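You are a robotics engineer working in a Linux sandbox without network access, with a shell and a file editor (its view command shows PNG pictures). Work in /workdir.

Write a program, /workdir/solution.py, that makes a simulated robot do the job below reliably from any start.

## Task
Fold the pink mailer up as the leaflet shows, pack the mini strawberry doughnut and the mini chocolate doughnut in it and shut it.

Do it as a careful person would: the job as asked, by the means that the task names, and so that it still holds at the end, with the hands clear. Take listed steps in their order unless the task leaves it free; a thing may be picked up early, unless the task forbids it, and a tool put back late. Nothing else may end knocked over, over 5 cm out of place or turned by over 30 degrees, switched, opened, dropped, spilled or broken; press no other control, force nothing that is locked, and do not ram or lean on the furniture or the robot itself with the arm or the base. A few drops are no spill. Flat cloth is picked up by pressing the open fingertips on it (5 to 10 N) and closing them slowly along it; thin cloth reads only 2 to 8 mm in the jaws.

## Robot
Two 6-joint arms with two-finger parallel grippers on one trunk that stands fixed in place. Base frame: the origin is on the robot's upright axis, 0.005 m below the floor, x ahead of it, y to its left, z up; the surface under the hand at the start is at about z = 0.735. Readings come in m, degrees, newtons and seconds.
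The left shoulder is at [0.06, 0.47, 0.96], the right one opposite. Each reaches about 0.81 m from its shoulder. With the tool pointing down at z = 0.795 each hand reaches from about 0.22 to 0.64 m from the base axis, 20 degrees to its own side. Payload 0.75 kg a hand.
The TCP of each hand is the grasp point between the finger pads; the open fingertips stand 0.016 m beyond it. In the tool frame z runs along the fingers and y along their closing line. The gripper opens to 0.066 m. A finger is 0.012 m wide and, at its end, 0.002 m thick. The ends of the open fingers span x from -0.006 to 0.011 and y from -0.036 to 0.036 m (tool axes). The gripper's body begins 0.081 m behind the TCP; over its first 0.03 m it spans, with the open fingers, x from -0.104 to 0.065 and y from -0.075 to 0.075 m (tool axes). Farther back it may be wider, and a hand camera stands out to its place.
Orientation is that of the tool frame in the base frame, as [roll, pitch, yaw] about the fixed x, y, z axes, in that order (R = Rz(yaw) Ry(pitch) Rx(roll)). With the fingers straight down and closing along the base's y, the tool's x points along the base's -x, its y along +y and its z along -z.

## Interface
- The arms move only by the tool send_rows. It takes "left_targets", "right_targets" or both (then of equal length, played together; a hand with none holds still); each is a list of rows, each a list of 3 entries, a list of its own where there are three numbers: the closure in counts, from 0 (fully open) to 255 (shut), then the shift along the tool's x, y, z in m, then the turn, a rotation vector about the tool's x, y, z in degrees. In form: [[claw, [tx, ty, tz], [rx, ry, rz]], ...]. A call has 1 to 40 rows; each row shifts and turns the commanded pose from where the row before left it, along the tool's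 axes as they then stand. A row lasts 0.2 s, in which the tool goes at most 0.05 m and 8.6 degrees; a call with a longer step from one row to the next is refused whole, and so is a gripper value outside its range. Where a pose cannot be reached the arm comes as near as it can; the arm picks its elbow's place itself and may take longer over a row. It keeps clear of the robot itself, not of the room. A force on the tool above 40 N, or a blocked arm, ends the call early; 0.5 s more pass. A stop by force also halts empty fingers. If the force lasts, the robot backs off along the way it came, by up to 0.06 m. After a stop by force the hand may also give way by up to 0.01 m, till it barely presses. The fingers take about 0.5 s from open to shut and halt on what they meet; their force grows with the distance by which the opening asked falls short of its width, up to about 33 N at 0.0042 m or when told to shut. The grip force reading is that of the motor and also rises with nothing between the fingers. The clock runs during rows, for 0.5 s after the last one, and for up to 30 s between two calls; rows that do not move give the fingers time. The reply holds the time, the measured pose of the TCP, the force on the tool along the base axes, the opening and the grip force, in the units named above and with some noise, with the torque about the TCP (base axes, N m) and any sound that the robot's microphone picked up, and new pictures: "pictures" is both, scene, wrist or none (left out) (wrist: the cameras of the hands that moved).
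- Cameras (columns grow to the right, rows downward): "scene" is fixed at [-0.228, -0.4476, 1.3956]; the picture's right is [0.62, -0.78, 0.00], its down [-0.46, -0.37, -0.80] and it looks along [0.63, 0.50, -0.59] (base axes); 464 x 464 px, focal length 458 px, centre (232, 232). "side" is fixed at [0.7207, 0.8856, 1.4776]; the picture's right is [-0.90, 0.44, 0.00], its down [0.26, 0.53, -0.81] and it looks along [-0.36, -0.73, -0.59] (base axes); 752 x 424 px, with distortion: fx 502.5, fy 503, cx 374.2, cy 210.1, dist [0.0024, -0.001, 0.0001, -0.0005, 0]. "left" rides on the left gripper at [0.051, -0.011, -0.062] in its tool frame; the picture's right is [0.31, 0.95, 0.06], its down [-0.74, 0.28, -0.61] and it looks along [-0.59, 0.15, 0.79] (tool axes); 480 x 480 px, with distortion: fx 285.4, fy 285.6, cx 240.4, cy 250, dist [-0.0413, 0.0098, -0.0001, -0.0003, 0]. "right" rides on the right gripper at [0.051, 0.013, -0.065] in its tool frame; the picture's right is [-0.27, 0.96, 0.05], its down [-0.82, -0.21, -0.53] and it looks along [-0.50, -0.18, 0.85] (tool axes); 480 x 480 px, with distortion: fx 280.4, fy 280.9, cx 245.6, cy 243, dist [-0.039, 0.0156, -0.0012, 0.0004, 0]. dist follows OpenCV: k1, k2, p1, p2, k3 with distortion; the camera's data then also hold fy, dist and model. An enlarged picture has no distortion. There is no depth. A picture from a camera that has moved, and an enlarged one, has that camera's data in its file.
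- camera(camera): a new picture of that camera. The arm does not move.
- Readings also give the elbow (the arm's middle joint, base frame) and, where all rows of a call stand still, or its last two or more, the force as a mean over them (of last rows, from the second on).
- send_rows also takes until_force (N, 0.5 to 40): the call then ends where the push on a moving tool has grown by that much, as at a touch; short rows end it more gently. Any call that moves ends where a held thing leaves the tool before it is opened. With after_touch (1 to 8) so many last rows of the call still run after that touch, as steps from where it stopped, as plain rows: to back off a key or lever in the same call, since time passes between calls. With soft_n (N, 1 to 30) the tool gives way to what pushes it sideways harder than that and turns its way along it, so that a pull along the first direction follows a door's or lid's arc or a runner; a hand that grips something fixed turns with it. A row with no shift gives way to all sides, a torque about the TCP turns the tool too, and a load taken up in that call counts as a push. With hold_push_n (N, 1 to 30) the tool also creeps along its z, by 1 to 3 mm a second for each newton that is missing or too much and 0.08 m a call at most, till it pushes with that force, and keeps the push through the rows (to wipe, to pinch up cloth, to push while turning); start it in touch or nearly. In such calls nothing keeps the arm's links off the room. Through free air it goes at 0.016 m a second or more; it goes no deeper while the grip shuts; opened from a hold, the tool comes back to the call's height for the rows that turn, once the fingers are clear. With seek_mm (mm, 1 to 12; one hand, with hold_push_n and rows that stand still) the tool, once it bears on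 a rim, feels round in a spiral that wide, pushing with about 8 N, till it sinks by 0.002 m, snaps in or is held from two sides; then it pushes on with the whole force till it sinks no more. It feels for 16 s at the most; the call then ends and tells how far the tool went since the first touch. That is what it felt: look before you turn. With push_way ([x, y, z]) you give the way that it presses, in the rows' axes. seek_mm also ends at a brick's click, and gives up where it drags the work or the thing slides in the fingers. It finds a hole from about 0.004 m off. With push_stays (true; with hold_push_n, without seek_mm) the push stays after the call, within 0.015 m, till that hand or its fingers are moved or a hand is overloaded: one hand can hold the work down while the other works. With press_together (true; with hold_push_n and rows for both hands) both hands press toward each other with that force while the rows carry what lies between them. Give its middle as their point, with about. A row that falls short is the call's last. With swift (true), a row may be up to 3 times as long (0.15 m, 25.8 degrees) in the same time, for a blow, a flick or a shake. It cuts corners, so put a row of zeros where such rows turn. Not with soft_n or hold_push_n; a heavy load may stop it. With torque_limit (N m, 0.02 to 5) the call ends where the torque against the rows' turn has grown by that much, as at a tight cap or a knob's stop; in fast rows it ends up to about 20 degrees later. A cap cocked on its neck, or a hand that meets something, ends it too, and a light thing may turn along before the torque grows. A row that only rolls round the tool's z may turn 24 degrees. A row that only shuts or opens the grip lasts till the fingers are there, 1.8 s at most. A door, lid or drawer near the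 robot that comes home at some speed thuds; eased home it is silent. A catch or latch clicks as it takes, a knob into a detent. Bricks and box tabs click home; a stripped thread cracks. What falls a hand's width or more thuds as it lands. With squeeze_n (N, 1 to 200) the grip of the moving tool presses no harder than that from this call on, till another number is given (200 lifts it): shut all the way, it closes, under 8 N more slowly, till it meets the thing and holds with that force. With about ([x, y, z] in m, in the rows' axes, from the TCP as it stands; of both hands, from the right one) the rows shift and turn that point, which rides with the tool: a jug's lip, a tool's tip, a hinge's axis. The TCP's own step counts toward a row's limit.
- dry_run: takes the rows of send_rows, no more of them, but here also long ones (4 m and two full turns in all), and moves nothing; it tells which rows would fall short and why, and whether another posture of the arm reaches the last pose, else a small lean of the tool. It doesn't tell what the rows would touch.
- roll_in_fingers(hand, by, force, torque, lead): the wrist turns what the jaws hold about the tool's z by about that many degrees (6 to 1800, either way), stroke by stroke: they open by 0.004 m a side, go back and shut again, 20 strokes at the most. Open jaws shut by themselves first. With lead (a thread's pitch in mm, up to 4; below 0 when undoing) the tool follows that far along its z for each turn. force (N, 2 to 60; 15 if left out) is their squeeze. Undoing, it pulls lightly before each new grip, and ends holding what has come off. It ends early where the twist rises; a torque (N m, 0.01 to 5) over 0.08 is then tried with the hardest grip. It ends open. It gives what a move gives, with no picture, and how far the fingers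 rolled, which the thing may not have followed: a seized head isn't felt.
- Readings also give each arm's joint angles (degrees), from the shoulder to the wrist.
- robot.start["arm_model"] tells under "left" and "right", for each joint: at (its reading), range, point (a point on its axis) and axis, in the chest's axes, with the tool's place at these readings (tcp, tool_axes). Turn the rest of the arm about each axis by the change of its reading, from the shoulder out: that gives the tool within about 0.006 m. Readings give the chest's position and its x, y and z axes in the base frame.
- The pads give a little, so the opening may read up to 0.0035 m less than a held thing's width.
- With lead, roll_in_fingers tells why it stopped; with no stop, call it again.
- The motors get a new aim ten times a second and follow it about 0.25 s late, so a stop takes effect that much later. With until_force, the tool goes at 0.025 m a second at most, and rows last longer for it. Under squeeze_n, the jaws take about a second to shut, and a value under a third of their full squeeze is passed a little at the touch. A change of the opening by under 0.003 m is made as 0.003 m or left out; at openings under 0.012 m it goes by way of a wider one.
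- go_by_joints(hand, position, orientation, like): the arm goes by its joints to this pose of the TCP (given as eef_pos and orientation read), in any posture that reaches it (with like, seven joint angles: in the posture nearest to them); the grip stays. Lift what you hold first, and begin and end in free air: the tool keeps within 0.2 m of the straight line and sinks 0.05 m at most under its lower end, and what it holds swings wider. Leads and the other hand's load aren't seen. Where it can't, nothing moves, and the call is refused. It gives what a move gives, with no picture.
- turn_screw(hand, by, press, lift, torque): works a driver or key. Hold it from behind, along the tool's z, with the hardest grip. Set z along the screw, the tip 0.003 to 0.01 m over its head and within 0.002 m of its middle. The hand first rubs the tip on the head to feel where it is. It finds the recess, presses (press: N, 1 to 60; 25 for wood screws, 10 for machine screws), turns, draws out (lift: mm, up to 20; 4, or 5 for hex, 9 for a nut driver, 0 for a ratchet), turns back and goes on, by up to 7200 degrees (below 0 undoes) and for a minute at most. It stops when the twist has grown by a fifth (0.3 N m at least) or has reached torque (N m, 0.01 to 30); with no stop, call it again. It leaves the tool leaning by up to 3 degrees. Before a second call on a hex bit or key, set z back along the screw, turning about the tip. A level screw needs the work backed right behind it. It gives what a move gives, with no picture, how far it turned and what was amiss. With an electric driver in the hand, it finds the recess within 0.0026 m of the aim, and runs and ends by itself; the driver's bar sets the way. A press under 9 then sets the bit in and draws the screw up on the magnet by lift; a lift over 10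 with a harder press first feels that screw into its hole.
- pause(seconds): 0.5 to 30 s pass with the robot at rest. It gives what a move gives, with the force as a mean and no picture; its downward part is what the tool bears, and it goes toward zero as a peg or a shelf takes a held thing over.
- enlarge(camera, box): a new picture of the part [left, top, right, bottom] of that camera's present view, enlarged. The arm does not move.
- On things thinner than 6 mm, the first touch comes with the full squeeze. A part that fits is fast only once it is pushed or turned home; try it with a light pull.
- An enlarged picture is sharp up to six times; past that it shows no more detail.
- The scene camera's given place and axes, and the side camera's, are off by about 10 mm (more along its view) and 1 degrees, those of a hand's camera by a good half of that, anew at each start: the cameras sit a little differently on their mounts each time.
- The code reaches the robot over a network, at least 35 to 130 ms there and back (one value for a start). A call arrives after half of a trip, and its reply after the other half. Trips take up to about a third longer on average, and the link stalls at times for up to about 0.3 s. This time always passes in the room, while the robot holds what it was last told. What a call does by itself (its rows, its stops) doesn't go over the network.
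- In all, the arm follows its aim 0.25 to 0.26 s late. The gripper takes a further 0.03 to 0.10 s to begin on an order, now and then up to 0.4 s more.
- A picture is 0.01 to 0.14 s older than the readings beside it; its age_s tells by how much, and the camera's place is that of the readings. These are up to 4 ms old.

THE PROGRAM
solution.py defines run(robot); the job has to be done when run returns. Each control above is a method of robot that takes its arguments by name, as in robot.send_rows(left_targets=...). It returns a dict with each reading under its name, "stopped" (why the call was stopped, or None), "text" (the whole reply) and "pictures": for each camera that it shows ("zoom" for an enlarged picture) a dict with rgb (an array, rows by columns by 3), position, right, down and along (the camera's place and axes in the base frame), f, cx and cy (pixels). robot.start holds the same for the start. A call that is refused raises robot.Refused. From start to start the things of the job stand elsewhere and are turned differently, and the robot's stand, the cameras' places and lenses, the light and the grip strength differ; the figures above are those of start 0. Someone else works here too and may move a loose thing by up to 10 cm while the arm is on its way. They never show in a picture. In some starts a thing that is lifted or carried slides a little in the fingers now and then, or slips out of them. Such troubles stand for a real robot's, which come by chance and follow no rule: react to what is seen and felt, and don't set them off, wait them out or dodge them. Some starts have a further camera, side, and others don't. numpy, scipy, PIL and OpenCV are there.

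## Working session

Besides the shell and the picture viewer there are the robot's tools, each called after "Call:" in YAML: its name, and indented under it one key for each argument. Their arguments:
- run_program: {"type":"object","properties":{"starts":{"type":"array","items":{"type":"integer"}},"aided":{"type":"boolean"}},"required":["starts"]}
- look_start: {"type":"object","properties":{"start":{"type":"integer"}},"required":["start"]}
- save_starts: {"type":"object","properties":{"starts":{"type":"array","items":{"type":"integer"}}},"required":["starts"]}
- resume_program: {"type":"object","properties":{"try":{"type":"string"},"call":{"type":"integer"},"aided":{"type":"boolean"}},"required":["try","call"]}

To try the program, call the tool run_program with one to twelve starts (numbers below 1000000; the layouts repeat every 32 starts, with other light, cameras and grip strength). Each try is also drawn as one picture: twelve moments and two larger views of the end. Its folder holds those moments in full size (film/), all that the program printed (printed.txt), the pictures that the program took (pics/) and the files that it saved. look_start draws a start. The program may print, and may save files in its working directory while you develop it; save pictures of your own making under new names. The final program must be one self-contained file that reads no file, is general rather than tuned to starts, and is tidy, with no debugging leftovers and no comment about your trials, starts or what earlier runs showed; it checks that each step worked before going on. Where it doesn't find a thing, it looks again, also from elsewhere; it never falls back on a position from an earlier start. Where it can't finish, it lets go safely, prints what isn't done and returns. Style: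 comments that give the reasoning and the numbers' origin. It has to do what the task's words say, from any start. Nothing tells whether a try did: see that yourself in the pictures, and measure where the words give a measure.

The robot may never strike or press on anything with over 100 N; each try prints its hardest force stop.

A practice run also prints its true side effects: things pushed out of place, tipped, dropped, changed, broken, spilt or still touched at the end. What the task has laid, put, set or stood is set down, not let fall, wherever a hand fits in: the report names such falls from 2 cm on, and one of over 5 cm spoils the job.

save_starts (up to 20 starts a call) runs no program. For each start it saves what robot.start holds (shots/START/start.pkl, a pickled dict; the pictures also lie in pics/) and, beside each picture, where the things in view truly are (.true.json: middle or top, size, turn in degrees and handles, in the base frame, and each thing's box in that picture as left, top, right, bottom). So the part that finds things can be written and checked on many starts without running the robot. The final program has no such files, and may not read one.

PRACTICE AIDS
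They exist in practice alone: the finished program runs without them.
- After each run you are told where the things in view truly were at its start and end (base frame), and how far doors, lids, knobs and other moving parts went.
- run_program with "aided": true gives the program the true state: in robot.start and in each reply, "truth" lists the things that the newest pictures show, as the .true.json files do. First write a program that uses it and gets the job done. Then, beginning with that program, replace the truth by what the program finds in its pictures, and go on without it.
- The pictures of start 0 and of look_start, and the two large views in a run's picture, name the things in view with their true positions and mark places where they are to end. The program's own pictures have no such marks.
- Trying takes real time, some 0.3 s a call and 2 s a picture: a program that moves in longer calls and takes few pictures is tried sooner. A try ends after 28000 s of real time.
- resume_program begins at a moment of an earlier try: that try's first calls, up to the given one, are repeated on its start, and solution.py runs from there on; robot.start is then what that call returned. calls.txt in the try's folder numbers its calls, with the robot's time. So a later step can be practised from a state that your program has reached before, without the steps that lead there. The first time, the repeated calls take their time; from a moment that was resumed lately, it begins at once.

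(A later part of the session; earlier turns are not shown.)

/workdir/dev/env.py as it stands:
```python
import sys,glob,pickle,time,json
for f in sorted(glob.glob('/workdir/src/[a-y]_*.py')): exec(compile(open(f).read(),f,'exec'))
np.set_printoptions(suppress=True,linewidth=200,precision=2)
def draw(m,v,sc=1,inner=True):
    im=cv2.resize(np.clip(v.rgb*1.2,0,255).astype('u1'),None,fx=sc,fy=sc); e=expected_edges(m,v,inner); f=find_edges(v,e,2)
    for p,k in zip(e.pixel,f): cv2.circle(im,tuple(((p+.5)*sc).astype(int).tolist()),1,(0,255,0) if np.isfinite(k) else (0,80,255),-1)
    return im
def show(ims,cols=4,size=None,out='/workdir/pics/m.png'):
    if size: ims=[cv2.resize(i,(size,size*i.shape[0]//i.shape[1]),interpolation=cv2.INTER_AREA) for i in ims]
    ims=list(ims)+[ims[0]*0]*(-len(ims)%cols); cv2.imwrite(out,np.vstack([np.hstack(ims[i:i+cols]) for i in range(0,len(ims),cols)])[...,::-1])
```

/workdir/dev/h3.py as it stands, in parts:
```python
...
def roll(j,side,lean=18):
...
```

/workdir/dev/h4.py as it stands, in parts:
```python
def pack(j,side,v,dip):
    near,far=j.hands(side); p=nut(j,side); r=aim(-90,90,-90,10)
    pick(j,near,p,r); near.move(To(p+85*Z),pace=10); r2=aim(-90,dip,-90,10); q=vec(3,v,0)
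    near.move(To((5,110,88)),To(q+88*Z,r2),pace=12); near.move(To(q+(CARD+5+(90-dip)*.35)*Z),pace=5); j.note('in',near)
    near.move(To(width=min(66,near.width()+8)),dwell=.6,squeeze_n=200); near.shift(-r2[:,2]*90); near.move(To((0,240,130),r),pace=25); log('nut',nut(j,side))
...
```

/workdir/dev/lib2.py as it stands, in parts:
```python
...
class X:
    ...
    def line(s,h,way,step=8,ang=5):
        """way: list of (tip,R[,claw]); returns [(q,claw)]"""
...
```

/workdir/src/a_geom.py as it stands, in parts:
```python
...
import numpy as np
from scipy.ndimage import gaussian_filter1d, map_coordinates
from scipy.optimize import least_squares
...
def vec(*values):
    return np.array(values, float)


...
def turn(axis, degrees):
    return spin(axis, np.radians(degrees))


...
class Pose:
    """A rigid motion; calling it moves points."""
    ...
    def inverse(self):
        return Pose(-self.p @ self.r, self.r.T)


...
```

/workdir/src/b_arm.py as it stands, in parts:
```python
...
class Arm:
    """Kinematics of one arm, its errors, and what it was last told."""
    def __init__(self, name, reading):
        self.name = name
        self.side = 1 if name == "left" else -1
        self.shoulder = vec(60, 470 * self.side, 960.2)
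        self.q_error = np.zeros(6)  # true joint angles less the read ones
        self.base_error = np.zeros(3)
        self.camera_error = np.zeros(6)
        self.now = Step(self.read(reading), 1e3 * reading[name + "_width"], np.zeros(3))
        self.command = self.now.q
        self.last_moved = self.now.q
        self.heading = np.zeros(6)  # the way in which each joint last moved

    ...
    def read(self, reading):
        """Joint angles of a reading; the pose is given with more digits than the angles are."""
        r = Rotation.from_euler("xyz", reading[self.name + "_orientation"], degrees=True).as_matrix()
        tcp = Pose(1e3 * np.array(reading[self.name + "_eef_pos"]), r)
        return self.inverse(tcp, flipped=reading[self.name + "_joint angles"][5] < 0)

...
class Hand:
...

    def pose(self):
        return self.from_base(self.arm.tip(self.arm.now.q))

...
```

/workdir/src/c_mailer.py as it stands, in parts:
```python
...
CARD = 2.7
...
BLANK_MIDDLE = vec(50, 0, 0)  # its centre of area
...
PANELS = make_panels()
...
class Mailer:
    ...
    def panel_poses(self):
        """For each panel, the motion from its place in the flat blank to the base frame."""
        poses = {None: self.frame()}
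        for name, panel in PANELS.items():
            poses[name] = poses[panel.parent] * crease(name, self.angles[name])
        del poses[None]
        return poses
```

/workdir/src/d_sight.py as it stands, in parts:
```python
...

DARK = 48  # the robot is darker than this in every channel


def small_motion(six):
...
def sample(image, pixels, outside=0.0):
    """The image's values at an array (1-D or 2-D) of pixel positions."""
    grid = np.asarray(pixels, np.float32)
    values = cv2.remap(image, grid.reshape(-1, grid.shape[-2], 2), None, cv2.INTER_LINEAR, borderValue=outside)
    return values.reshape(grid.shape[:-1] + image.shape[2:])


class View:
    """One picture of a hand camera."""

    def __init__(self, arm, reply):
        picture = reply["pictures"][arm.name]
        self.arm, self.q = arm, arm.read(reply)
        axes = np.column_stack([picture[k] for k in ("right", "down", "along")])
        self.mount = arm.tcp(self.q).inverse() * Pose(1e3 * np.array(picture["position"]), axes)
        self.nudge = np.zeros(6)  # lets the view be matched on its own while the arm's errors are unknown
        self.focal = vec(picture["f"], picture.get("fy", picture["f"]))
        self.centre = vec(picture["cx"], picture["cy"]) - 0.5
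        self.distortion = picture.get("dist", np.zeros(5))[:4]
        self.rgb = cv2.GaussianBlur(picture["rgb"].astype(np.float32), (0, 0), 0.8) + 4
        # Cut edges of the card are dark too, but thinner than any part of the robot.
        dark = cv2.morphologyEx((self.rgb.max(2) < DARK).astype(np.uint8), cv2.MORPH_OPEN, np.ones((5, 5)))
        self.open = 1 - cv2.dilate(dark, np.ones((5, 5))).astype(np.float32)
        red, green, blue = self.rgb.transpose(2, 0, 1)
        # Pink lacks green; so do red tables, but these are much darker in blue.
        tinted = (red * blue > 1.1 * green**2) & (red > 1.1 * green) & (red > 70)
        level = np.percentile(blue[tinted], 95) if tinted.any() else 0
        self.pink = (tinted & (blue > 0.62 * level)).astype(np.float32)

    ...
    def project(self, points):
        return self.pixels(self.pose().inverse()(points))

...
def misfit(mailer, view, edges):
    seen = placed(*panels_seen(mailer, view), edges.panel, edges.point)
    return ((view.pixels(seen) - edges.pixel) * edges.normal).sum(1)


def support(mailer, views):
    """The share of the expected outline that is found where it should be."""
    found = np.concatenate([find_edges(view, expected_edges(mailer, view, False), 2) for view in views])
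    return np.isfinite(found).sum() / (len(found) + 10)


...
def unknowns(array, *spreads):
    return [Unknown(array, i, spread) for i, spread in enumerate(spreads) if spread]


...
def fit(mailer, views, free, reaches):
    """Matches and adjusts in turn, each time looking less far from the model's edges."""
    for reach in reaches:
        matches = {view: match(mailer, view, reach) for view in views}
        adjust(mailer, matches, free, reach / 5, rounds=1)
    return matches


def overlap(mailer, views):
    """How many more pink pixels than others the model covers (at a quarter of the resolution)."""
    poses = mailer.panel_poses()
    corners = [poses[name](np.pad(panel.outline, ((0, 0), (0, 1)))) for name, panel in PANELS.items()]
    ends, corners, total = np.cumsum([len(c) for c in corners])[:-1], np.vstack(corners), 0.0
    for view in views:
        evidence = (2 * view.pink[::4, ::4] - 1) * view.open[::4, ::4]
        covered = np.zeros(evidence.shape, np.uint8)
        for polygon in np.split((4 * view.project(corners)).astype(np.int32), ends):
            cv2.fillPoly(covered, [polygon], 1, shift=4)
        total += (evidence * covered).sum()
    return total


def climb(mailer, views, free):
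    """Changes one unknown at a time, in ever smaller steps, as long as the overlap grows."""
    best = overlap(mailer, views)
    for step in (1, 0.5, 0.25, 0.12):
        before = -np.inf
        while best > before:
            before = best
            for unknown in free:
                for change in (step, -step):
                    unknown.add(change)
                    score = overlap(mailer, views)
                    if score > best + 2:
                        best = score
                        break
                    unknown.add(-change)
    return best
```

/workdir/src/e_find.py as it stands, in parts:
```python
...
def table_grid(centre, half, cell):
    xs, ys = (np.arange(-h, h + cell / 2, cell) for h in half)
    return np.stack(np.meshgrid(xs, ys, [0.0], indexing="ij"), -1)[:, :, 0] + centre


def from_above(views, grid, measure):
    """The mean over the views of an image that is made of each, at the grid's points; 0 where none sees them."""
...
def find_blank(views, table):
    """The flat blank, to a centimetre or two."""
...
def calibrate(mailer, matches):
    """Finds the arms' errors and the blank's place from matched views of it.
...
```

Call:
run_program:
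  starts: [31,23,16,13]
  aided: true

```text
start 31: the program ran to its end; ended at 161 s after 114 calls; force stops 0; side effects: none; picture: runs/052_start31/film.png
truly, at the start (base frame, m): pink mailer middle [0.281, -0.032, 0.74], turned -69.0 degrees; mini strawberry doughnut middle [0.371, -0.299, 0.752], turned 44.0 degrees; pink mailer inside top [0.285, -0.031, 0.741], turned -69.0 degrees; mini chocolate doughnut middle [0.443, 0.271, 0.752], turned 162.0 degrees; pink mailer right outer wall middle [0.327, -0.153, 0.74], turned to -0.0 degrees (shut 90.0, open 0.0); pink mailer right wall top middle [0.341, -0.189, 0.74], turned to -0.0 degrees (shut 90.0, open 0.0); pink mailer right back ear middle [0.397, -0.107, 0.74], turned to 0.0 degrees (shut 90.0, open 0.0); pink mailer right front ear middle [0.244, -0.165, 0.74], turned to -0.0 degrees (shut 90.0, open 0.0); pink mailer right inner wall middle [0.354, -0.225, 0.74], turned to -0.0 degrees (shut 90.0, open 0.0); pink mailer back wall middle [0.359, -0.003, 0.74], turned to -0.0 degrees (shut 90.0, open 0.0); pink mailer front wall middle [0.204, -0.062, 0.74], turned to -0.0 degrees (shut 90.0, open 0.0); pink mailer right lid wing middle [0.472, -0.075, 0.74], turned to 0.0 degrees (shut 90.0, open 0.0); pink mailer lid middle [0.435, 0.026, 0.74], turned to -0.0 degrees (shut 90.0, open 0.0); pink mailer left outer wall middle [0.235, 0.088, 0.74], turned to -0.0 degrees (shut 90.0, open 0.0); pink mailer left wall top middle [0.221, 0.124, 0.74], turned to -0.0 degrees (shut 90.0, open 0.0); pink mailer left back ear middle [0.318, 0.1, 0.74], turned to 0.0 degrees (shut 90.0, open 0.0)
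truly, at the end (base frame, m): pink mailer middle [0.281, -0.032, 0.74], turned -69.0 degrees; mini strawberry doughnut middle [0.371, -0.299, 0.752], turned 44.0 degrees; pink mailer inside top [0.285, -0.031, 0.741], turned -69.0 degrees; mini chocolate doughnut middle [0.443, 0.271, 0.752], turned 162.0 degrees; pink mailer right inner wall middle [0.354, -0.225, 0.74], turned to -0.0 degrees (shut 90.0, open 0.0); pink mailer right wall top middle [0.341, -0.189, 0.74], turned to -0.0 degrees (shut 90.0, open 0.0); pink mailer right outer wall middle [0.327, -0.153, 0.74], turned to -0.0 degrees (shut 90.0, open 0.0); pink mailer right front ear middle [0.244, -0.165, 0.74], turned to -0.0 degrees (shut 90.0, open 0.0); pink mailer left inner wall middle [0.208, 0.16, 0.74], turned to -0.0 degrees (shut 90.0, open 0.0); hopper lid middle [0.513, -0.614, 0.755], turned -91.0 degrees; pink mailer left lid wing middle [0.395, 0.126, 0.74], turned to 0.0 degrees (shut 90.0, open 0.0); pink mailer left wall top middle [0.221, 0.124, 0.74], turned to -0.0 degrees (shut 90.0, open 0.0); pink mailer left back ear middle [0.318, 0.1, 0.74], turned to 0.0 degrees (shut 90.0, open 0.0); pink mailer right back ear middle [0.397, -0.107, 0.74], turned to 0.0 degrees (shut 90.0, open 0.0); pink mailer left outer wall middle [0.235, 0.088, 0.74], turned to -0.0 degrees (shut 90.0, open 0.0)
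truly, parts that move: pink mailer right outer wall turns from 90 (shut) to 0 (open) degrees: -0 at the start, -0 to -0 on the way, -0 at the end; pink mailer right wall top turns from 90 (shut) to 0 (open) degrees: -0 at the start, -0 to -0 on the way, -0 at the end; pink mailer right back ear turns from 90 (shut) to 0 (open) degrees: 0 at the start, 0 to 0 on the way, 0 at the end; pink mailer right front ear turns from 90 (shut) to 0 (open) degrees: -0 at the start, -0 to -0 on the way, -0 at the end; pink mailer right inner wall turns from 90 (shut) to 0 (open) degrees: -0 at the start, -0 to -0 on the way, -0 at the end; pink mailer back wall turns from 90 (shut) to 0 (open) degrees: -0 at the start, -0 to -0 on the way, -0 at the end; pink mailer front wall turns from 90 (shut) to 0 (open) degrees: -0 at the start, -0 to -0 on the way, -0 at the end; pink mailer right lid wing turns from 90 (shut) to 0 (open) degrees: 0 at the start, 0 to 0 on the way, 0 at the end

start 23: the program ran to its end; ended at 158 s after 114 calls; force stops 0; side effects: none; picture: runs/052_start23/film.png
truly, at the start (base frame, m): pink mailer middle [0.231, -0.011, 0.723], turned -99.0 degrees; mini strawberry doughnut middle [0.321, -0.313, 0.736], turned 21.0 degrees; pink mailer inside top [0.235, -0.012, 0.725], turned -99.0 degrees; mini chocolate doughnut middle [0.33, 0.278, 0.736], turned 57.0 degrees; pink mailer left back ear middle [0.329, 0.085, 0.723], turned to 0.0 degrees (shut 90.0, open 0.0); pink mailer left wall top middle [0.257, 0.154, 0.723], turned to -0.0 degrees (shut 90.0, open 0.0); pink mailer left inner wall middle [0.263, 0.192, 0.723], turned to -0.0 degrees (shut 90.0, open 0.0); pink mailer left outer wall middle [0.251, 0.116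, 0.723], turned to -0.0 degrees (shut 90.0, open 0.0); pink mailer right lid wing middle [0.376, -0.143, 0.723], turned to 0.0 degrees (shut 90.0, open 0.0); pink mailer right back ear middle [0.295, -0.133, 0.723], turned to 0.0 degrees (shut 90.0, open 0.0); pink mailer left lid wing middle [0.409, 0.07, 0.723], turned to 0.0 degrees (shut 90.0, open 0.0); pink mailer left front ear middle [0.168, 0.111, 0.723], turned to -0.0 degrees (shut 90.0, open 0.0); pink mailer right wall top middle [0.205, -0.177, 0.723], turned to -0.0 degrees (shut 90.0, open 0.0); pink mailer right inner wall middle [0.199, -0.215, 0.723], turned to -0.0 degrees (shut 90.0, open 0.0); pink mailer right outer wall middle [0.211, -0.139, 0.723], turned to -0.0 degrees (shut 90.0, open 0.0); pink mailer back wall middle [0.314, -0.024, 0.723], turned to -0.0 degrees (shut 90.0, open 0.0)
truly, at the end (base frame, m): pink mailer middle [0.231, -0.011, 0.723], turned -99.0 degrees; mini strawberry doughnut middle [0.321, -0.313, 0.736], turned 21.0 degrees; pink mailer inside top [0.235, -0.012, 0.725], turned -99.0 degrees; mini chocolate doughnut middle [0.33, 0.278, 0.736], turned 57.0 degrees; pink mailer left inner wall middle [0.263, 0.192, 0.723], turned to -0.0 degrees (shut 90.0, open 0.0); pink mailer right inner wall middle [0.199, -0.215, 0.723], turned to -0.0 degrees (shut 90.0, open 0.0); hopper lid middle [0.228, -0.615, 0.739], turned -78.0 degrees; pink mailer right wall top middle [0.205, -0.177, 0.723], turned to -0.0 degrees (shut 90.0, open 0.0); pink mailer right lid wing middle [0.376, -0.143, 0.723], turned to 0.0 degrees (shut 90.0, open 0.0); pink mailer left wall top middle [0.257, 0.154, 0.723], turned to -0.0 degrees (shut 90.0, open 0.0); pink mailer right back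 ear middle [0.295, -0.133, 0.723], turned to 0.0 degrees (shut 90.0, open 0.0); pink mailer right outer wall middle [0.211, -0.139, 0.723], turned to -0.0 degrees (shut 90.0, open 0.0); pink mailer left outer wall middle [0.251, 0.116, 0.723], turned to -0.0 degrees (shut 90.0, open 0.0); pink mailer left back ear middle [0.329, 0.085, 0.723], turned to 0.0 degrees (shut 90.0, open 0.0)
truly, parts that move: pink mailer left back ear turns from 90 (shut) to 0 (open) degrees: 0 at the start, 0 to 0 on the way, 0 at the end; pink mailer left wall top turns from 90 (shut) to 0 (open) degrees: -0 at the start, -0 to -0 on the way, -0 at the end; pink mailer left inner wall turns from 90 (shut) to 0 (open) degrees: -0 at the start, -0 to -0 on the way, -0 at the end; pink mailer left outer wall turns from 90 (shut) to 0 (open) degrees: -0 at the start, -0 to -0 on the way, -0 at the end; pink mailer right lid wing turns from 90 (shut) to 0 (open) degrees: 0 at the start, 0 to 0 on the way, 0 at the end; pink mailer right back ear turns from 90 (shut) to 0 (open) degrees: 0 at the start, 0 to 0 on the way, 0 at the end; pink mailer left lid wing turns from 90 (shut) to 0 (open) degrees: 0 at the start, 0 to 0 on the way, 0 at the end; pink mailer left front ear turns from 90 (shut) to 0 (open) degrees: -0 at the start, -0 to -0 on the way, -0 at the end

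start 16: the program ran to its end; ended at 150 s after 108 calls; force stops 0; side effects: none; picture: runs/052_start16/film.png
truly, at the start (base frame, m): pink mailer middle [0.341, 0.099, 0.734], turned -77.0 degrees; mini strawberry doughnut middle [0.43, -0.265, 0.747], turned 111.0 degrees; pink mailer inside top [0.345, 0.099, 0.735], turned -77.0 degrees; mini chocolate doughnut middle [0.509, 0.283, 0.747], turned 120.0 degrees; pink mailer left back ear middle [0.395, 0.225, 0.734], turned to 0.0 degrees (shut 90.0, open 0.0); pink mailer left outer wall middle [0.311, 0.224, 0.734], turned to -0.0 degrees (shut 90.0, open 0.0); pink mailer left wall top middle [0.302, 0.262, 0.734], turned to -0.0 degrees (shut 90.0, open 0.0); pink mailer back wall middle [0.422, 0.118, 0.734], turned to -0.0 degrees (shut 90.0, open 0.0); pink mailer left lid wing middle [0.475, 0.241, 0.734], turned to 0.0 degrees (shut 90.0, open 0.0); pink mailer left inner wall middle [0.294, 0.299, 0.734], turned to -0.0 degrees (shut 90.0, open 0.0); pink mailer left front ear middle [0.236, 0.187, 0.734], turned to -0.0 degrees (shut 90.0, open 0.0); pink mailer lid middle [0.501, 0.137, 0.734], turned to -0.0 degrees (shut 90.0, open 0.0); pink mailer front wall middle [0.261, 0.079, 0.734], turned to -0.0 degrees (shut 90.0, open 0.0); pink mailer right front ear middle [0.288, -0.028, 0.734], turned to -0.0 degrees (shut 90.0, open 0.0); pink mailer right wall top middle [0.38, -0.065, 0.734], turned to -0.0 degrees (shut 90.0, open 0.0); pink mailer right outer wall middle [0.371, -0.027, 0.734], turned to -0.0 degrees (shut 90.0, open 0.0)
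truly, at the end (base frame, m): pink mailer middle [0.341, 0.099, 0.734], turned -77.0 degrees; mini strawberry doughnut middle [0.43, -0.265, 0.747], turned 111.0 degrees; pink mailer inside top [0.345, 0.099, 0.735], turned -77.0 degrees; mini chocolate doughnut middle [0.509, 0.283, 0.747], turned 120.0 degrees; pink mailer left inner wall middle [0.294, 0.299, 0.734], turned to -0.0 degrees (shut 90.0, open 0.0); pink mailer left wall top middle [0.302, 0.262, 0.734], turned to -0.0 degrees (shut 90.0, open 0.0); pink mailer left outer wall middle [0.311, 0.224, 0.734], turned to -0.0 degrees (shut 90.0, open 0.0); pink mailer left back ear middle [0.395, 0.225, 0.734], turned to 0.0 degrees (shut 90.0, open 0.0); pink mailer left lid wing middle [0.475, 0.241, 0.734], turned to 0.0 degrees (shut 90.0, open 0.0); pink mailer left front ear middle [0.236, 0.187, 0.734], turned to -0.0 degrees (shut 90.0, open 0.0); pink mailer back wall middle [0.422, 0.118, 0.734], turned to -0.0 degrees (shut 90.0, open 0.0); pink mailer right inner wall middle [0.389, -0.102, 0.734], turned to -0.0 degrees (shut 90.0, open 0.0); hopper lid middle [0.62, -0.539, 0.749], turned -121.0 degrees; pink mailer lid middle [0.501, 0.137, 0.734], turned to -0.0 degrees (shut 90.0, open 0.0); pink mailer front wall middle [0.261, 0.079, 0.734], turned to -0.0 degrees (shut 90.0, open 0.0)
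truly, parts that move: pink mailer left back ear turns from 90 (shut) to 0 (open) degrees: 0 at the start, 0 to 0 on the way, 0 at the end; pink mailer left outer wall turns from 90 (shut) to 0 (open) degrees: -0 at the start, -0 to -0 on the way, -0 at the end; pink mailer left wall top turns from 90 (shut) to 0 (open) degrees: -0 at the start, -0 to -0 on the way, -0 at the end; pink mailer back wall turns from 90 (shut) to 0 (open) degrees: -0 at the start, -0 to -0 on the way, -0 at the end; pink mailer left lid wing turns from 90 (shut) to 0 (open) degrees: 0 at the start, 0 to 0 on the way, 0 at the end; pink mailer left inner wall turns from 90 (shut) to 0 (open) degrees: -0 at the start, -0 to -0 on the way, -0 at the end; pink mailer left front ear turns from 90 (shut) to 0 (open) degrees: -0 at the start, -0 to -0 on the way, -0 at the end; pink mailer lid turns from 90 (shut) to 0 (open) degrees: -0 at the start, -0 to -0 on the way, -0 at the end

start 13: the program ran to its end; ended at 158 s after 114 calls; force stops 0; side effects: none; picture: runs/052_start13/film.png
truly, at the start (base frame, m): pink mailer middle [0.266, -0.044, 0.729], turned -61.0 degrees; mini strawberry doughnut middle [0.371, 0.231, 0.741], turned -23.0 degrees; pink mailer inside top [0.27, -0.042, 0.73], turned -61.0 degrees; mini chocolate doughnut middle [0.377, -0.366, 0.741], turned 120.0 degrees; pink mailer right inner wall middle [0.367, -0.224, 0.729], turned to -0.0 degrees (shut 90.0, open 0.0); pink mailer left lid wing middle [0.356, 0.13, 0.729], turned to 0.0 degrees (shut 90.0, open 0.0); pink mailer left back ear middle [0.283, 0.092, 0.729], turned to 0.0 degrees (shut 90.0, open 0.0); pink mailer lid middle [0.41, 0.036, 0.729], turned to -0.0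 degrees (shut 90.0, open 0.0); pink mailer back wall middle [0.339, -0.003, 0.729], turned to -0.0 degrees (shut 90.0, open 0.0); pink mailer right wall top middle [0.348, -0.19, 0.729], turned to -0.0 degrees (shut 90.0, open 0.0); pink mailer tuck flap middle [0.477, 0.074, 0.729], turned to -0.0 degrees (shut 90.0, open 0.0); pink mailer left outer wall middle [0.203, 0.069, 0.729], turned to -0.0 degrees (shut 90.0, open 0.0); pink mailer right outer wall middle [0.329, -0.157, 0.729], turned to -0.0 degrees (shut 90.0, open 0.0); pink mailer left wall top middle [0.184, 0.102, 0.729], turned to -0.0 degrees (shut 90.0, open 0.0); pink mailer right back ear middle [0.391, -0.101, 0.729], turned to 0.0 degrees (shut 90.0, open 0.0); pink mailer left inner wall middle [0.166, 0.136, 0.729], turned to -0.0 degrees (shut 90.0, open 0.0)
truly, at the end (base frame, m): pink mailer middle [0.266, -0.044, 0.729], turned -61.0 degrees; mini strawberry doughnut middle [0.371, 0.231, 0.741], turned -23.0 degrees; pink mailer inside top [0.27, -0.042, 0.73], turned -61.0 degrees; mini chocolate doughnut middle [0.377, -0.366, 0.741], turned 120.0 degrees; pink mailer right inner wall middle [0.367, -0.224, 0.729], turned to -0.0 degrees (shut 90.0, open 0.0); pink mailer right wall top middle [0.348, -0.19, 0.729], turned to -0.0 degrees (shut 90.0, open 0.0); pink mailer right front ear middle [0.249, -0.18, 0.729], turned to -0.0 degrees (shut 90.0, open 0.0); pink mailer right outer wall middle [0.329, -0.157, 0.729], turned to -0.0 degrees (shut 90.0, open 0.0); hopper lid middle [0.416, -0.65, 0.744], turned -43.0 degrees; pink mailer left lid wing middle [0.356, 0.13, 0.729], turned to 0.0 degrees (shut 90.0, open 0.0); pink mailer right back ear middle [0.391, -0.101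, 0.729], turned to 0.0 degrees (shut 90.0, open 0.0); pink mailer left back ear middle [0.283, 0.092, 0.729], turned to 0.0 degrees (shut 90.0, open 0.0); pink mailer left inner wall middle [0.166, 0.136, 0.729], turned to -0.0 degrees (shut 90.0, open 0.0)
truly, parts that move: pink mailer right inner wall turns from 90 (shut) to 0 (open) degrees: -0 at the start, -0 to -0 on the way, -0 at the end; pink mailer left lid wing turns from 90 (shut) to 0 (open) degrees: 0 at the start, 0 to 0 on the way, 0 at the end; pink mailer left back ear turns from 90 (shut) to 0 (open) degrees: 0 at the start, 0 to 0 on the way, 0 at the end; pink mailer lid turns from 90 (shut) to 0 (open) degrees: -0 at the start, -0 to -0 on the way, -0 at the end; pink mailer back wall turns from 90 (shut) to 0 (open) degrees: -0 at the start, -0 to -0 on the way, -0 at the end; pink mailer right wall top turns from 90 (shut) to 0 (open) degrees: -0 at the start, -0 to -0 on the way, -0 at the end; pink mailer tuck flap turns from 90 (shut) to 0 (open) degrees: -0 at the start, -0 to -0 on the way, -0 at the end; pink mailer left outer wall turns from 90 (shut) to 0 (open) degrees: -0 at the start, -0 to -0 on the way, -0 at the end
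```

```bash
cd /workdir && rm -f .gitignore; cat >> dev/env.py <<'E'
def load_cal(run,verbose=False):
    D=pickle.load(open(f'/workdir/runs/{run}/cal.pkl','rb')); A={1:Arm('left',D['start']),-1:Arm('right',D['start'])}
    V={k:[View(A[s],r) for s,r in D[k]] for k in('survey','cal','nut')}; T={t['name']:t for k in V for s,r in D[k] for t in r['truth']}
    m=find_blank(V['survey'],730); M={}; S=[]
    for v in V['survey']+V['cal']:
        mm=fit(m,[v],unknowns(v.nudge,15,15,15,4,4,4),(45,35,25,15,8,4,3)); s=support(m,[v]); S.append('%d/%.0f'%(len(mm[v].panel),100*s))
        if s>.7: M.update(mm)
        v.nudge[:]=0
    calibrate(m,M)
    if verbose:
        print(run,m.place,T['pink mailer']['centre'],T['pink mailer']['foot_top_z'],*S); print(np.array([1.48*np.median(abs(misfit(m,v,e))) for v,e in M.items()]).round(1))
        for a in A.values(): print(np.degrees(a.q_error),a.base_error,a.camera_error)
    return m,V,T,A
E
cat > /tmp/a.py <<'E'
exec(open('/workdir/dev/env.py').read())
I=[];J=[]
for s in(31,23,16,13):
    m,V,T,A=load_cal(f'052_start{s}',1)
    g=table_grid((450,0,m.place[2]),(320,600),3); I.append(np.stack([from_above(V['survey'],g,lambda v:v.rgb[...,c]) for c in range(3)],-1)[::-1,::-1][:,:400].astype('u1'))
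    row=[]
    for v in V['nut']:
        t=max([t for n,t in T.items() if 'mini' in n],key=lambda t:t['centre'][1]*v.arm.side); p=1e3*np.array(t['centre'])
        g=table_grid(p,(50,50),.5)[:200,:200]; im=np.clip(sample(v.rgb,v.project(g))*1.3,0,255).astype('u1'); a=np.radians(t['yaw'])
        cv2.line(im,(100,100),(int(100+90*np.sin(a)),int(100+90*np.cos(a))),(0,255,255),1); row.append(im[::-1,::-1])
    row+=[row[0]*0]*(6-len(row)); J.append(np.hstack([I[-1][:200]]+row))
show(J,1)
E
python3 /tmp/a.py | sed 's/  */ /g'; cat runs/052_start16/log.txt
```

```text
052_start31 [282.89 -34.64 736.6 20.54] [0.281, -0.032, 0.74] [0.738, 0.741] 114/87 116/86 188/92 90/89 171/88 70/88 270/95 210/86 144/89 164/91 222/91 259/92 152/92 221/89 219/92 183/88 301/95 217/93 232/90 159/88 155/92 173/90 212/93 126/90 199/89 122/83 163/84 286/94
[0.3 0.2 0.3 0.7 0.2 0.2 0.3 0.6 0.4 0.4 0.5 0.2 0.5 0.4 0.4 0.5 0.3 0.2 0.3 0.7 0.4 0.4 0.3 0.1 0.4 0.5 0.5 0.4]
[ 0.2 0.19 0.16 -1.13 -1.52 -0.42] [0.71 0.25 1.53] [-0.51 -6.95 -3.68 0.03 -0.06 -0.09]
[ 0.5 0.22 -0.13 -2.63 -0.12 1.02] [-0.81 -0.06 -1.8 ] [ 0.67 -2.27 7.63 -0.44 0.39 0.41]
052_start23 [229.01 -10.63 721.98 -9.06] [0.231, -0.011, 0.723] [0.722, 0.725] 127/91 63/86 186/94 79/85 170/92 19/59 204/63 204/69 123/65 144/71 221/81 227/94 150/89 215/93 172/90 206/83 265/66 244/93 209/95 139/86 151/92 180/85 241/94 142/90 180/87 128/89 182/84 287/90
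[0.3 0.4 0.2 0.2 0.4 0.3 0.2 0.2 0.2 0.2 0.2 0.3 0.3 0.3 0.4 0.3 0.3 0.3 0.5 0.4 0.5 0.4 0.2]
[-0.8 0.23 -0.4 2.28 0.71 -2.16] [-1.15 -0.07 -1.07] [ 6.45 0.58 -9.24 0.37 0.24 -0.03]
[-0.18 0.17 0.17 0.19 0.95 0.71] [1.07 0.13 1.39] [-6.75 5.07 -4.74 0.03 -0.41 -0.16]
052_start16 [337.48 100.74 733.75 13.49] [0.341, 0.099, 0.734] [0.732, 0.735] 183/94 67/69 295/96 217/93 277/94 0/0 331/95 257/95 177/91 144/91 244/95 254/92 144/91 234/93 327/91 349/94 257/93 163/93 136/92 184/93 255/95 108/86 205/89 198/85 312/92 273/93
[0.2 0.2 0.4 0.3 0.4 0.3 0.3 0.3 0.3 0.3 0.3 0.2 0.4 0.5 0.3 0.4 0.2 0.5 0.3 0.2 0.3 0.3 0.2 0.3]
[-0.75 0.06 -0.08 3.01 1.35 0.28] [-0.86 -0.99 -0.01] [ 2.4 4.55 5.15 0.51 -0.36 -0.26]
[-0.11 -0.11 -0.18 1.01 1.33 -2.61] [ 0.94 0.74 -0.15] [ 2.22 4.29 3.45 0.18 0.24 -0. ]
052_start13 [267.16 -45.86 728.1 28.75] [0.266, -0.044, 0.729] [0.727, 0.73] 69/85 130/84 167/92 41/73 211/91 113/91 278/92 215/84 151/89 155/82 256/92 256/95 156/93 196/92 172/83 202/82 318/95 242/90 248/92 144/88 160/89 206/88 196/87 137/90 234/92 132/89 219/79 282/94
[0.3 0.2 0.2 0.2 0.1 0.4 0.2 0.3 0.3 0.2 0.2 0.3 0.1 0.2 0.2 0.2 0.2 0.2 0.3 0.2 0.2 0.4 0.4 0.7 0.4 0.2 0.4 0.4]
[-0.8 0.26 -0.15 1.28 -1.6 2.23] [-0.94 -0.82 1.09] [-1.38 0.85 -7.47 -0.23 -0.47 -0.26]
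[-0.01 -0.1 -0.17 -1.44 1.5 1.09] [ 0.95 0.92 -1.01] [ 1.59 -4.29 -11.99 0.08 0.27 0.22]
[343.9  75.  730.   18. ]
the left hand cannot reach [421. 227. 895.] (joints [-22.  11. 112. -36.  46. 171.])
the right hand cannot reach [391. -20. 959.] (joints [ 56.  59.  12.  -6. 118. -37.])
```

View /workdir/pics/m.png

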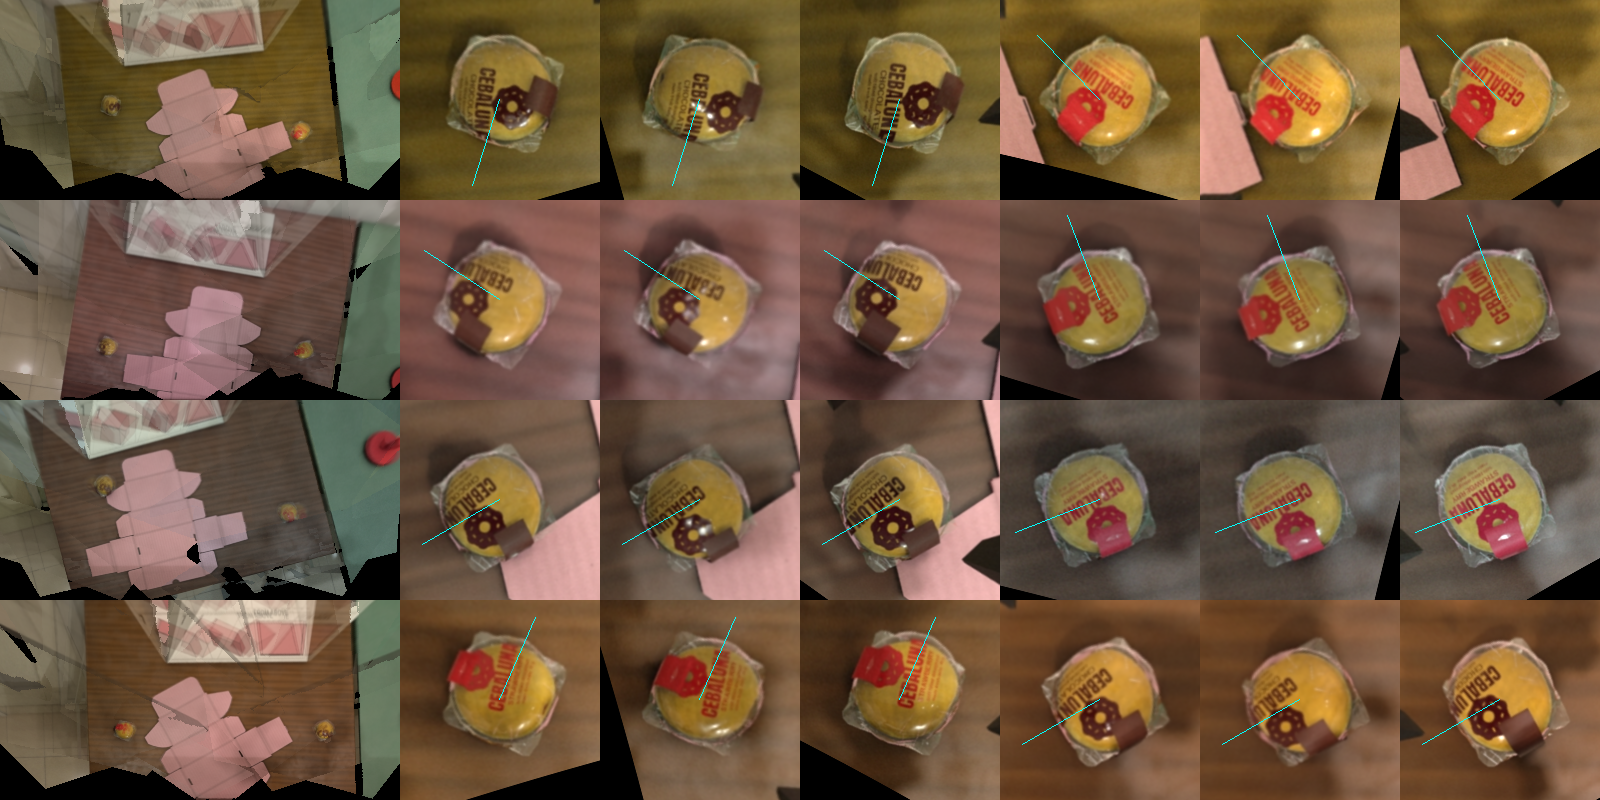

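```bash
cd /workdir && python3 - <<'E'
p='/workdir/src/d_sight.py'; s=open(p).read()
a=s.index("        red, green, blue = self.rgb.transpose(2, 0, 1)\n"); b=s.index("    def pose(self):")
s=s[:a]+'''        self.colours = colour_bins(self.rgb)
        self.pink = rough_pink(self.rgb) if arm.palette is None else arm.palette[self.colours]

'''+s[b:]
s=s.replace('''class View:''','''def rough_pink(rgb):
    """The well lit pink: it lacks green, as red tables do too, but these are much darker in blue."""
    red, green, blue = rgb.transpose(2, 0, 1)
    tinted = (red * blue > 1.1 * green**2) & (red > 1.1 * green) & (red > 70)
    level = np.percentile(blue[tinted], 95) if tinted.any() else 0
    return (tinted & (blue > 0.75 * level)).astype(np.float32)


def colour_bins(rgb):
    """Each pixel's cell in a table of colours by redness, blueness and brightness (all logarithmic)."""
    red, green, blue = np.log(rgb).transpose(2, 0, 1)
    cells = (25 * (red - green + 0.4), 25 * (blue - green + 1), 8 * (green - 2.5))
    return np.ravel_multi_index([cell.astype(int) for cell in cells], COLOUR_CELLS, mode="clip")


class View:''').replace('''darker than this in every channel
''','''darker than this in every channel
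COLOUR_CELLS = (40, 40, 26)
''')
open(p,'w').write(s)
p='/workdir/src/b_arm.py'; s=open(p).read()
s=s.replace('''        self.camera_error = np.zeros(6)
''','''        self.camera_error = np.zeros(6)
        self.palette = None  # for each colour in this hand's pictures, how likely it is the mailer's
''')
open(p,'w').write(s)
p='/workdir/src/a_geom.py'; s=open(p).read()
s=s.replace('gaussian_filter1d, map_coordinates','gaussian_filter, gaussian_filter1d')
open(p,'w').write(s)
p='/workdir/src/d_sight.py'; s=open(p).read()
a=s.index("def overlap("); b=s.index("def climb(")
s=s[:a]+'''def covers(mailer, views, shrink=1):
    """For each view the mask of the pixels that the model covers, made smaller by `shrink`."""
    poses = mailer.panel_poses()
    corners = [poses[name]([(u, v, CARD / 2) for u, v in panel.outline]) for name, panel in PANELS.items()]
    ends, corners = np.cumsum([len(c) for c in corners])[:-1], np.vstack(corners)
    for view in views:
        mask = np.zeros(view.open[::shrink, ::shrink].shape, np.uint8)
        for polygon in np.split((16 / shrink * view.project(corners)).astype(np.int32), ends):
            cv2.fillPoly(mask, [polygon], 1, shift=4)
        yield view, mask


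def overlap(mailer, views):
    """How many more pink pixels than others the model covers, at a quarter of the resolution."""
    return sum((mask * (2 * view.pink[::4, ::4] - 1) * view.open[::4, ::4]).sum()
               for view, mask in covers(mailer, views, 4))


def learn_palette(mailer, views):
    """Learns from one camera's views of the flat blank which colours are the mailer's."""
    card, room = np.zeros((2, np.prod(COLOUR_CELLS)))
    margin = np.ones((25, 25))
    for view, mask in covers(mailer, views):
        lit = view.rgb[cv2.erode(mask, margin) * view.open > 0][None]
        # Panels that stand up later get less light, and show a deeper pink.
        for shade in np.linspace(-0.9, 0.1, 9):
            for depth in (0, 0.3):
                shaded = lit * np.exp(shade * vec(1 - depth, 1, 1))
                card += np.bincount(colour_bins(shaded).ravel(), minlength=card.size) * (1 + shade)**2 / 4
        room += np.bincount(view.colours[cv2.dilate(mask, margin) == 0], minlength=room.size)
    card, room = (gaussian_filter(counts.reshape(COLOUR_CELLS), (1, 1, 0.5)).ravel() for counts in (card, room))
    views[0].arm.palette = (card / (card + room + 1e-5 * card.sum() + 1e-9)).astype(np.float32)
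    for view in views:
        view.pink = view.arm.palette[view.colours]


'''+s[b:]
open(p,'w').write(s)
E
cat >> src/e_find.py <<'E'


def yellowness(view):
    red, green, blue = view.rgb.transpose(2, 0, 1)
    return np.minimum(red, 1.25 * green) - blue


def whiteness(view):
    darker = view.rgb[..., :2].min(2)
    return np.clip((darker - 85) / 60, 0, 1) * (1 - view.pink)


def find_leaflet(mailer, views):
    """The frame of the leaflet's foot, x into it: a white band 420 mm long with the table before and beside it."""
    middle, best = mailer.frame()(BLANK_MIDDLE), (0.5, None)
    for yaw in range(-50, 51, 2):
        frame = Pose(middle, turn(Z, yaw))
        grid = frame(table_grid((310, 0, 0), (190, 500), 5))
        white = from_above(views, grid, whiteness)
        band, patch = cv2.blur(white, (84, 3)), cv2.blur(white, (6, 3))
        beside = np.roll(patch, 49, 1) + np.roll(patch, -49, 1)
        score = (band - np.roll(band, 3, 0) - 0.25 * beside)[3:, 49:-49]
        if score.max() > best[0]:
            best = score.max(), Pose(grid[3:, 49:-49].reshape(-1, 3)[score.argmax()], frame.r) * Pose(-7.5 * X)
    return best[1]


def doughnut_spots(mailer, views, leaflet):
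    """Yellow spots of a doughnut's size on the table round the mailer, the clearest first."""
    cell, middle = 4, mailer.frame()(BLANK_MIDDLE)
    grid = table_grid((450, 0, middle[2] + 20), (300, 600), cell)
    yellow = cv2.morphologyEx(from_above(views, grid, yellowness), cv2.MORPH_CLOSE, np.ones((4, 4)))
    yellow = cv2.GaussianBlur(yellow, (0, 0), 8 / cell)
    around = [np.roll(yellow, np.rint(48 / cell * turn(Z, a)[:2, 0]).astype(int), (0, 1)) for a in range(0, 360, 30)]
    score = yellow - np.sort(around, 0)[-2]
    score[np.linalg.norm(grid - middle, axis=2) > 540] = 0
    if leaflet:
        behind = leaflet.inverse()(grid)
        score[(behind[..., 0] > 0) & (np.abs(behind[..., 1]) < 210 + behind[..., 0])] = 0
    peaks = (score == cv2.dilate(score, np.ones((15, 15)))) & (score > 8)
    return [spot - 20 * Z for spot in grid[peaks][np.argsort(-score[peaks])]], np.sort(score[peaks])[::-1]


Doughnut = namedtuple("Doughnut", "p yaw")  # the middle of its foot, and the way to a flat side of its pack


def measure_doughnut(views, near):
    """The doughnut within 30 mm of a point, from close views; None if there is none.

    Seen from above it is a warm disc of 25 mm radius, 16 mm over the table. Its darker
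    label runs from the middle to a flat side of the square pack.
    """
    grid = table_grid(near + 16 * Z, (60, 60), 1)
    warm = from_above(views, grid, lambda view: view.rgb[..., 0] - view.rgb[..., 2])
    slopes = np.stack(np.gradient(cv2.GaussianBlur(warm, (0, 0), 1)), -1)
    slopes /= np.linalg.norm(slopes, axis=2, keepdims=True) + 4
    offset = table_grid((0, 0, 0), (30, 30), 1)[..., :2]
    radius = np.linalg.norm(offset, axis=2) + 1e-9
    ring = np.exp(-0.5 * (radius - 24.5)**2)
    score = -sum(cv2.matchTemplate(slopes[..., i].copy(), (ring * offset[..., i] / radius).astype(np.float32),
                                   cv2.TM_CCORR) for i in (0, 1)) / ring.sum()
    centre = grid[30:-30, 30:-30].reshape(-1, 3)[score.argmax()]
    spokes = centre + np.array([[turn(Z, a)[:, 0] * r for r in range(10, 23)] for a in range(0, 360, 3)])
    label = gaussian_filter1d(np.percentile(from_above(views, spokes, yellowness), 75, axis=1), 5, mode="wrap")
    return Doughnut(centre - 16 * Z, 3.0 * label.argmin()), score.max(), label.min()/np.median(label)
E
cat > /tmp/a.py <<'E'
exec(open('/workdir/dev/env.py').read())
I=[]
for s in(31,23,16,13):
    m,V,T,A=load_cal(f'052_start{s}'); t0=time.time()
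    for a in A.values(): learn_palette(m,[v for k in V for v in V[k] if v.arm is a])
    t1=time.time(); L=find_leaflet(m,V['survey']); t2=time.time(); S,sc=doughnut_spots(m,V['survey'],L); off=m.place[:3]-1e3*np.array(T['pink mailer']['centre'])
    print(s,L.p,np.degrees(np.arctan2(L.r[1,0],L.r[0,0])),[p[:2].round() for p in S[:4]],sc[:4],'%.1f %.1f'%(t1-t0,t2-t1))
    for p in S[:2]:
        t=min([t for n,t in T.items() if 'mini' in n],key=lambda t:abs(t['centre'][1]*1e3-p[1])); W=[v for v in V['nut'] if v.arm.side*p[1]>0]
        for w in [[v] for v in W]+[W]:
            d,a,b=measure_doughnut(w,p); print((d.p-off-1e3*np.array(t['centre']))[:2].round(1),'%d %.2f %.1f'%((d.yaw-t['yaw']-90+180)%360-180,a,b),end=' |')
        print()
    for v in (V['cal'][2],V['cal'][8],V['cal'][-1]): I.append(np.hstack([draw(m,v),np.dstack([v.pink*255,v.pink*255,255-255*v.open]).astype('u1')]))
show(I,3,600)
E
python3 /tmp/a.py | sed 's/  */ /g; s/array//g'
```

```text
31 [594.92 20.87 735.91] 6.000000000000001 [([ 374., -308.]), ([462., 272.]), ([ 266., -388.])] [37.25 18.03 10.4 ] 0.6 2.8
[-0.1 2.6] -2 0.59 0.2 |[-2.1 2.6] -11 0.60 0.3 |[-1.1 1.6] -11 0.61 0.3 |[-1.1 1.6] -11 0.63 0.3 |
[1.9 0.6] 6 0.46 0.5 |[1.9 0.6] -3 0.40 0.5 |[1.9 0.6] 6 0.47 0.5 |[1.9 0.6] 0 0.44 0.5 |
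23 [576.66 20.34 722.49] -10.0 [([330., 276.]), ([ 318., -316.])] [55.97 46.17] 0.5 2.7
[0.5 1.5] -18 0.56 0.4 |[0.5 1.5] -3 0.58 0.5 |[0.5 1.5] -3 0.54 0.3 |[0.5 1.5] -6 0.58 0.4 |
[-1.5 0.5] -9 0.62 0.3 |[-2.5 0.5] -12 0.56 0.4 |[-1.5 1.5] -15 0.62 0.4 |[-1.5 1.5] -9 0.61 0.3 |
16 [648.81 130.52 733.88] 16.0 [([514., 284.]), ([ 438., -256.])] [46.83 44.51] 0.6 2.9
[-1.5 1.3] 0 0.53 0.5 |[-1.5 1.3] -3 0.49 0.6 |[-0.5 2.3] 3 0.52 0.5 |[-1.5 1.3] 0 0.52 0.5 |
[0.5 0.3] 6 0.59 0.2 |[-0.5 1.3] -3 0.57 0.2 |[-0.5 1.3] 3 0.55 0.2 |[-0.5 0.3] 0 0.55 0.2 |
13 [ 583.65 -111.89 728.04] 0.0 [([ 386., -372.]), ([374., 224.])] [51.36 47.59] 0.5 3.0
[-2.3 -1.1] 0 0.63 0.5 |[-3.3 -0.1] -24 0.59 0.4 |[-2.3 -0.1] -3 0.61 0.4 |[-3.3 -0.1] 0 0.63 0.5 |
[ 2.7 -0.1] -10 0.58 0.3 |[ 2.7 -1.1] -4 0.52 0.2 |[ 3.7 -0.1] -10 0.66 0.2 |[ 2.7 -0.1] -7 0.57 0.3 |
```

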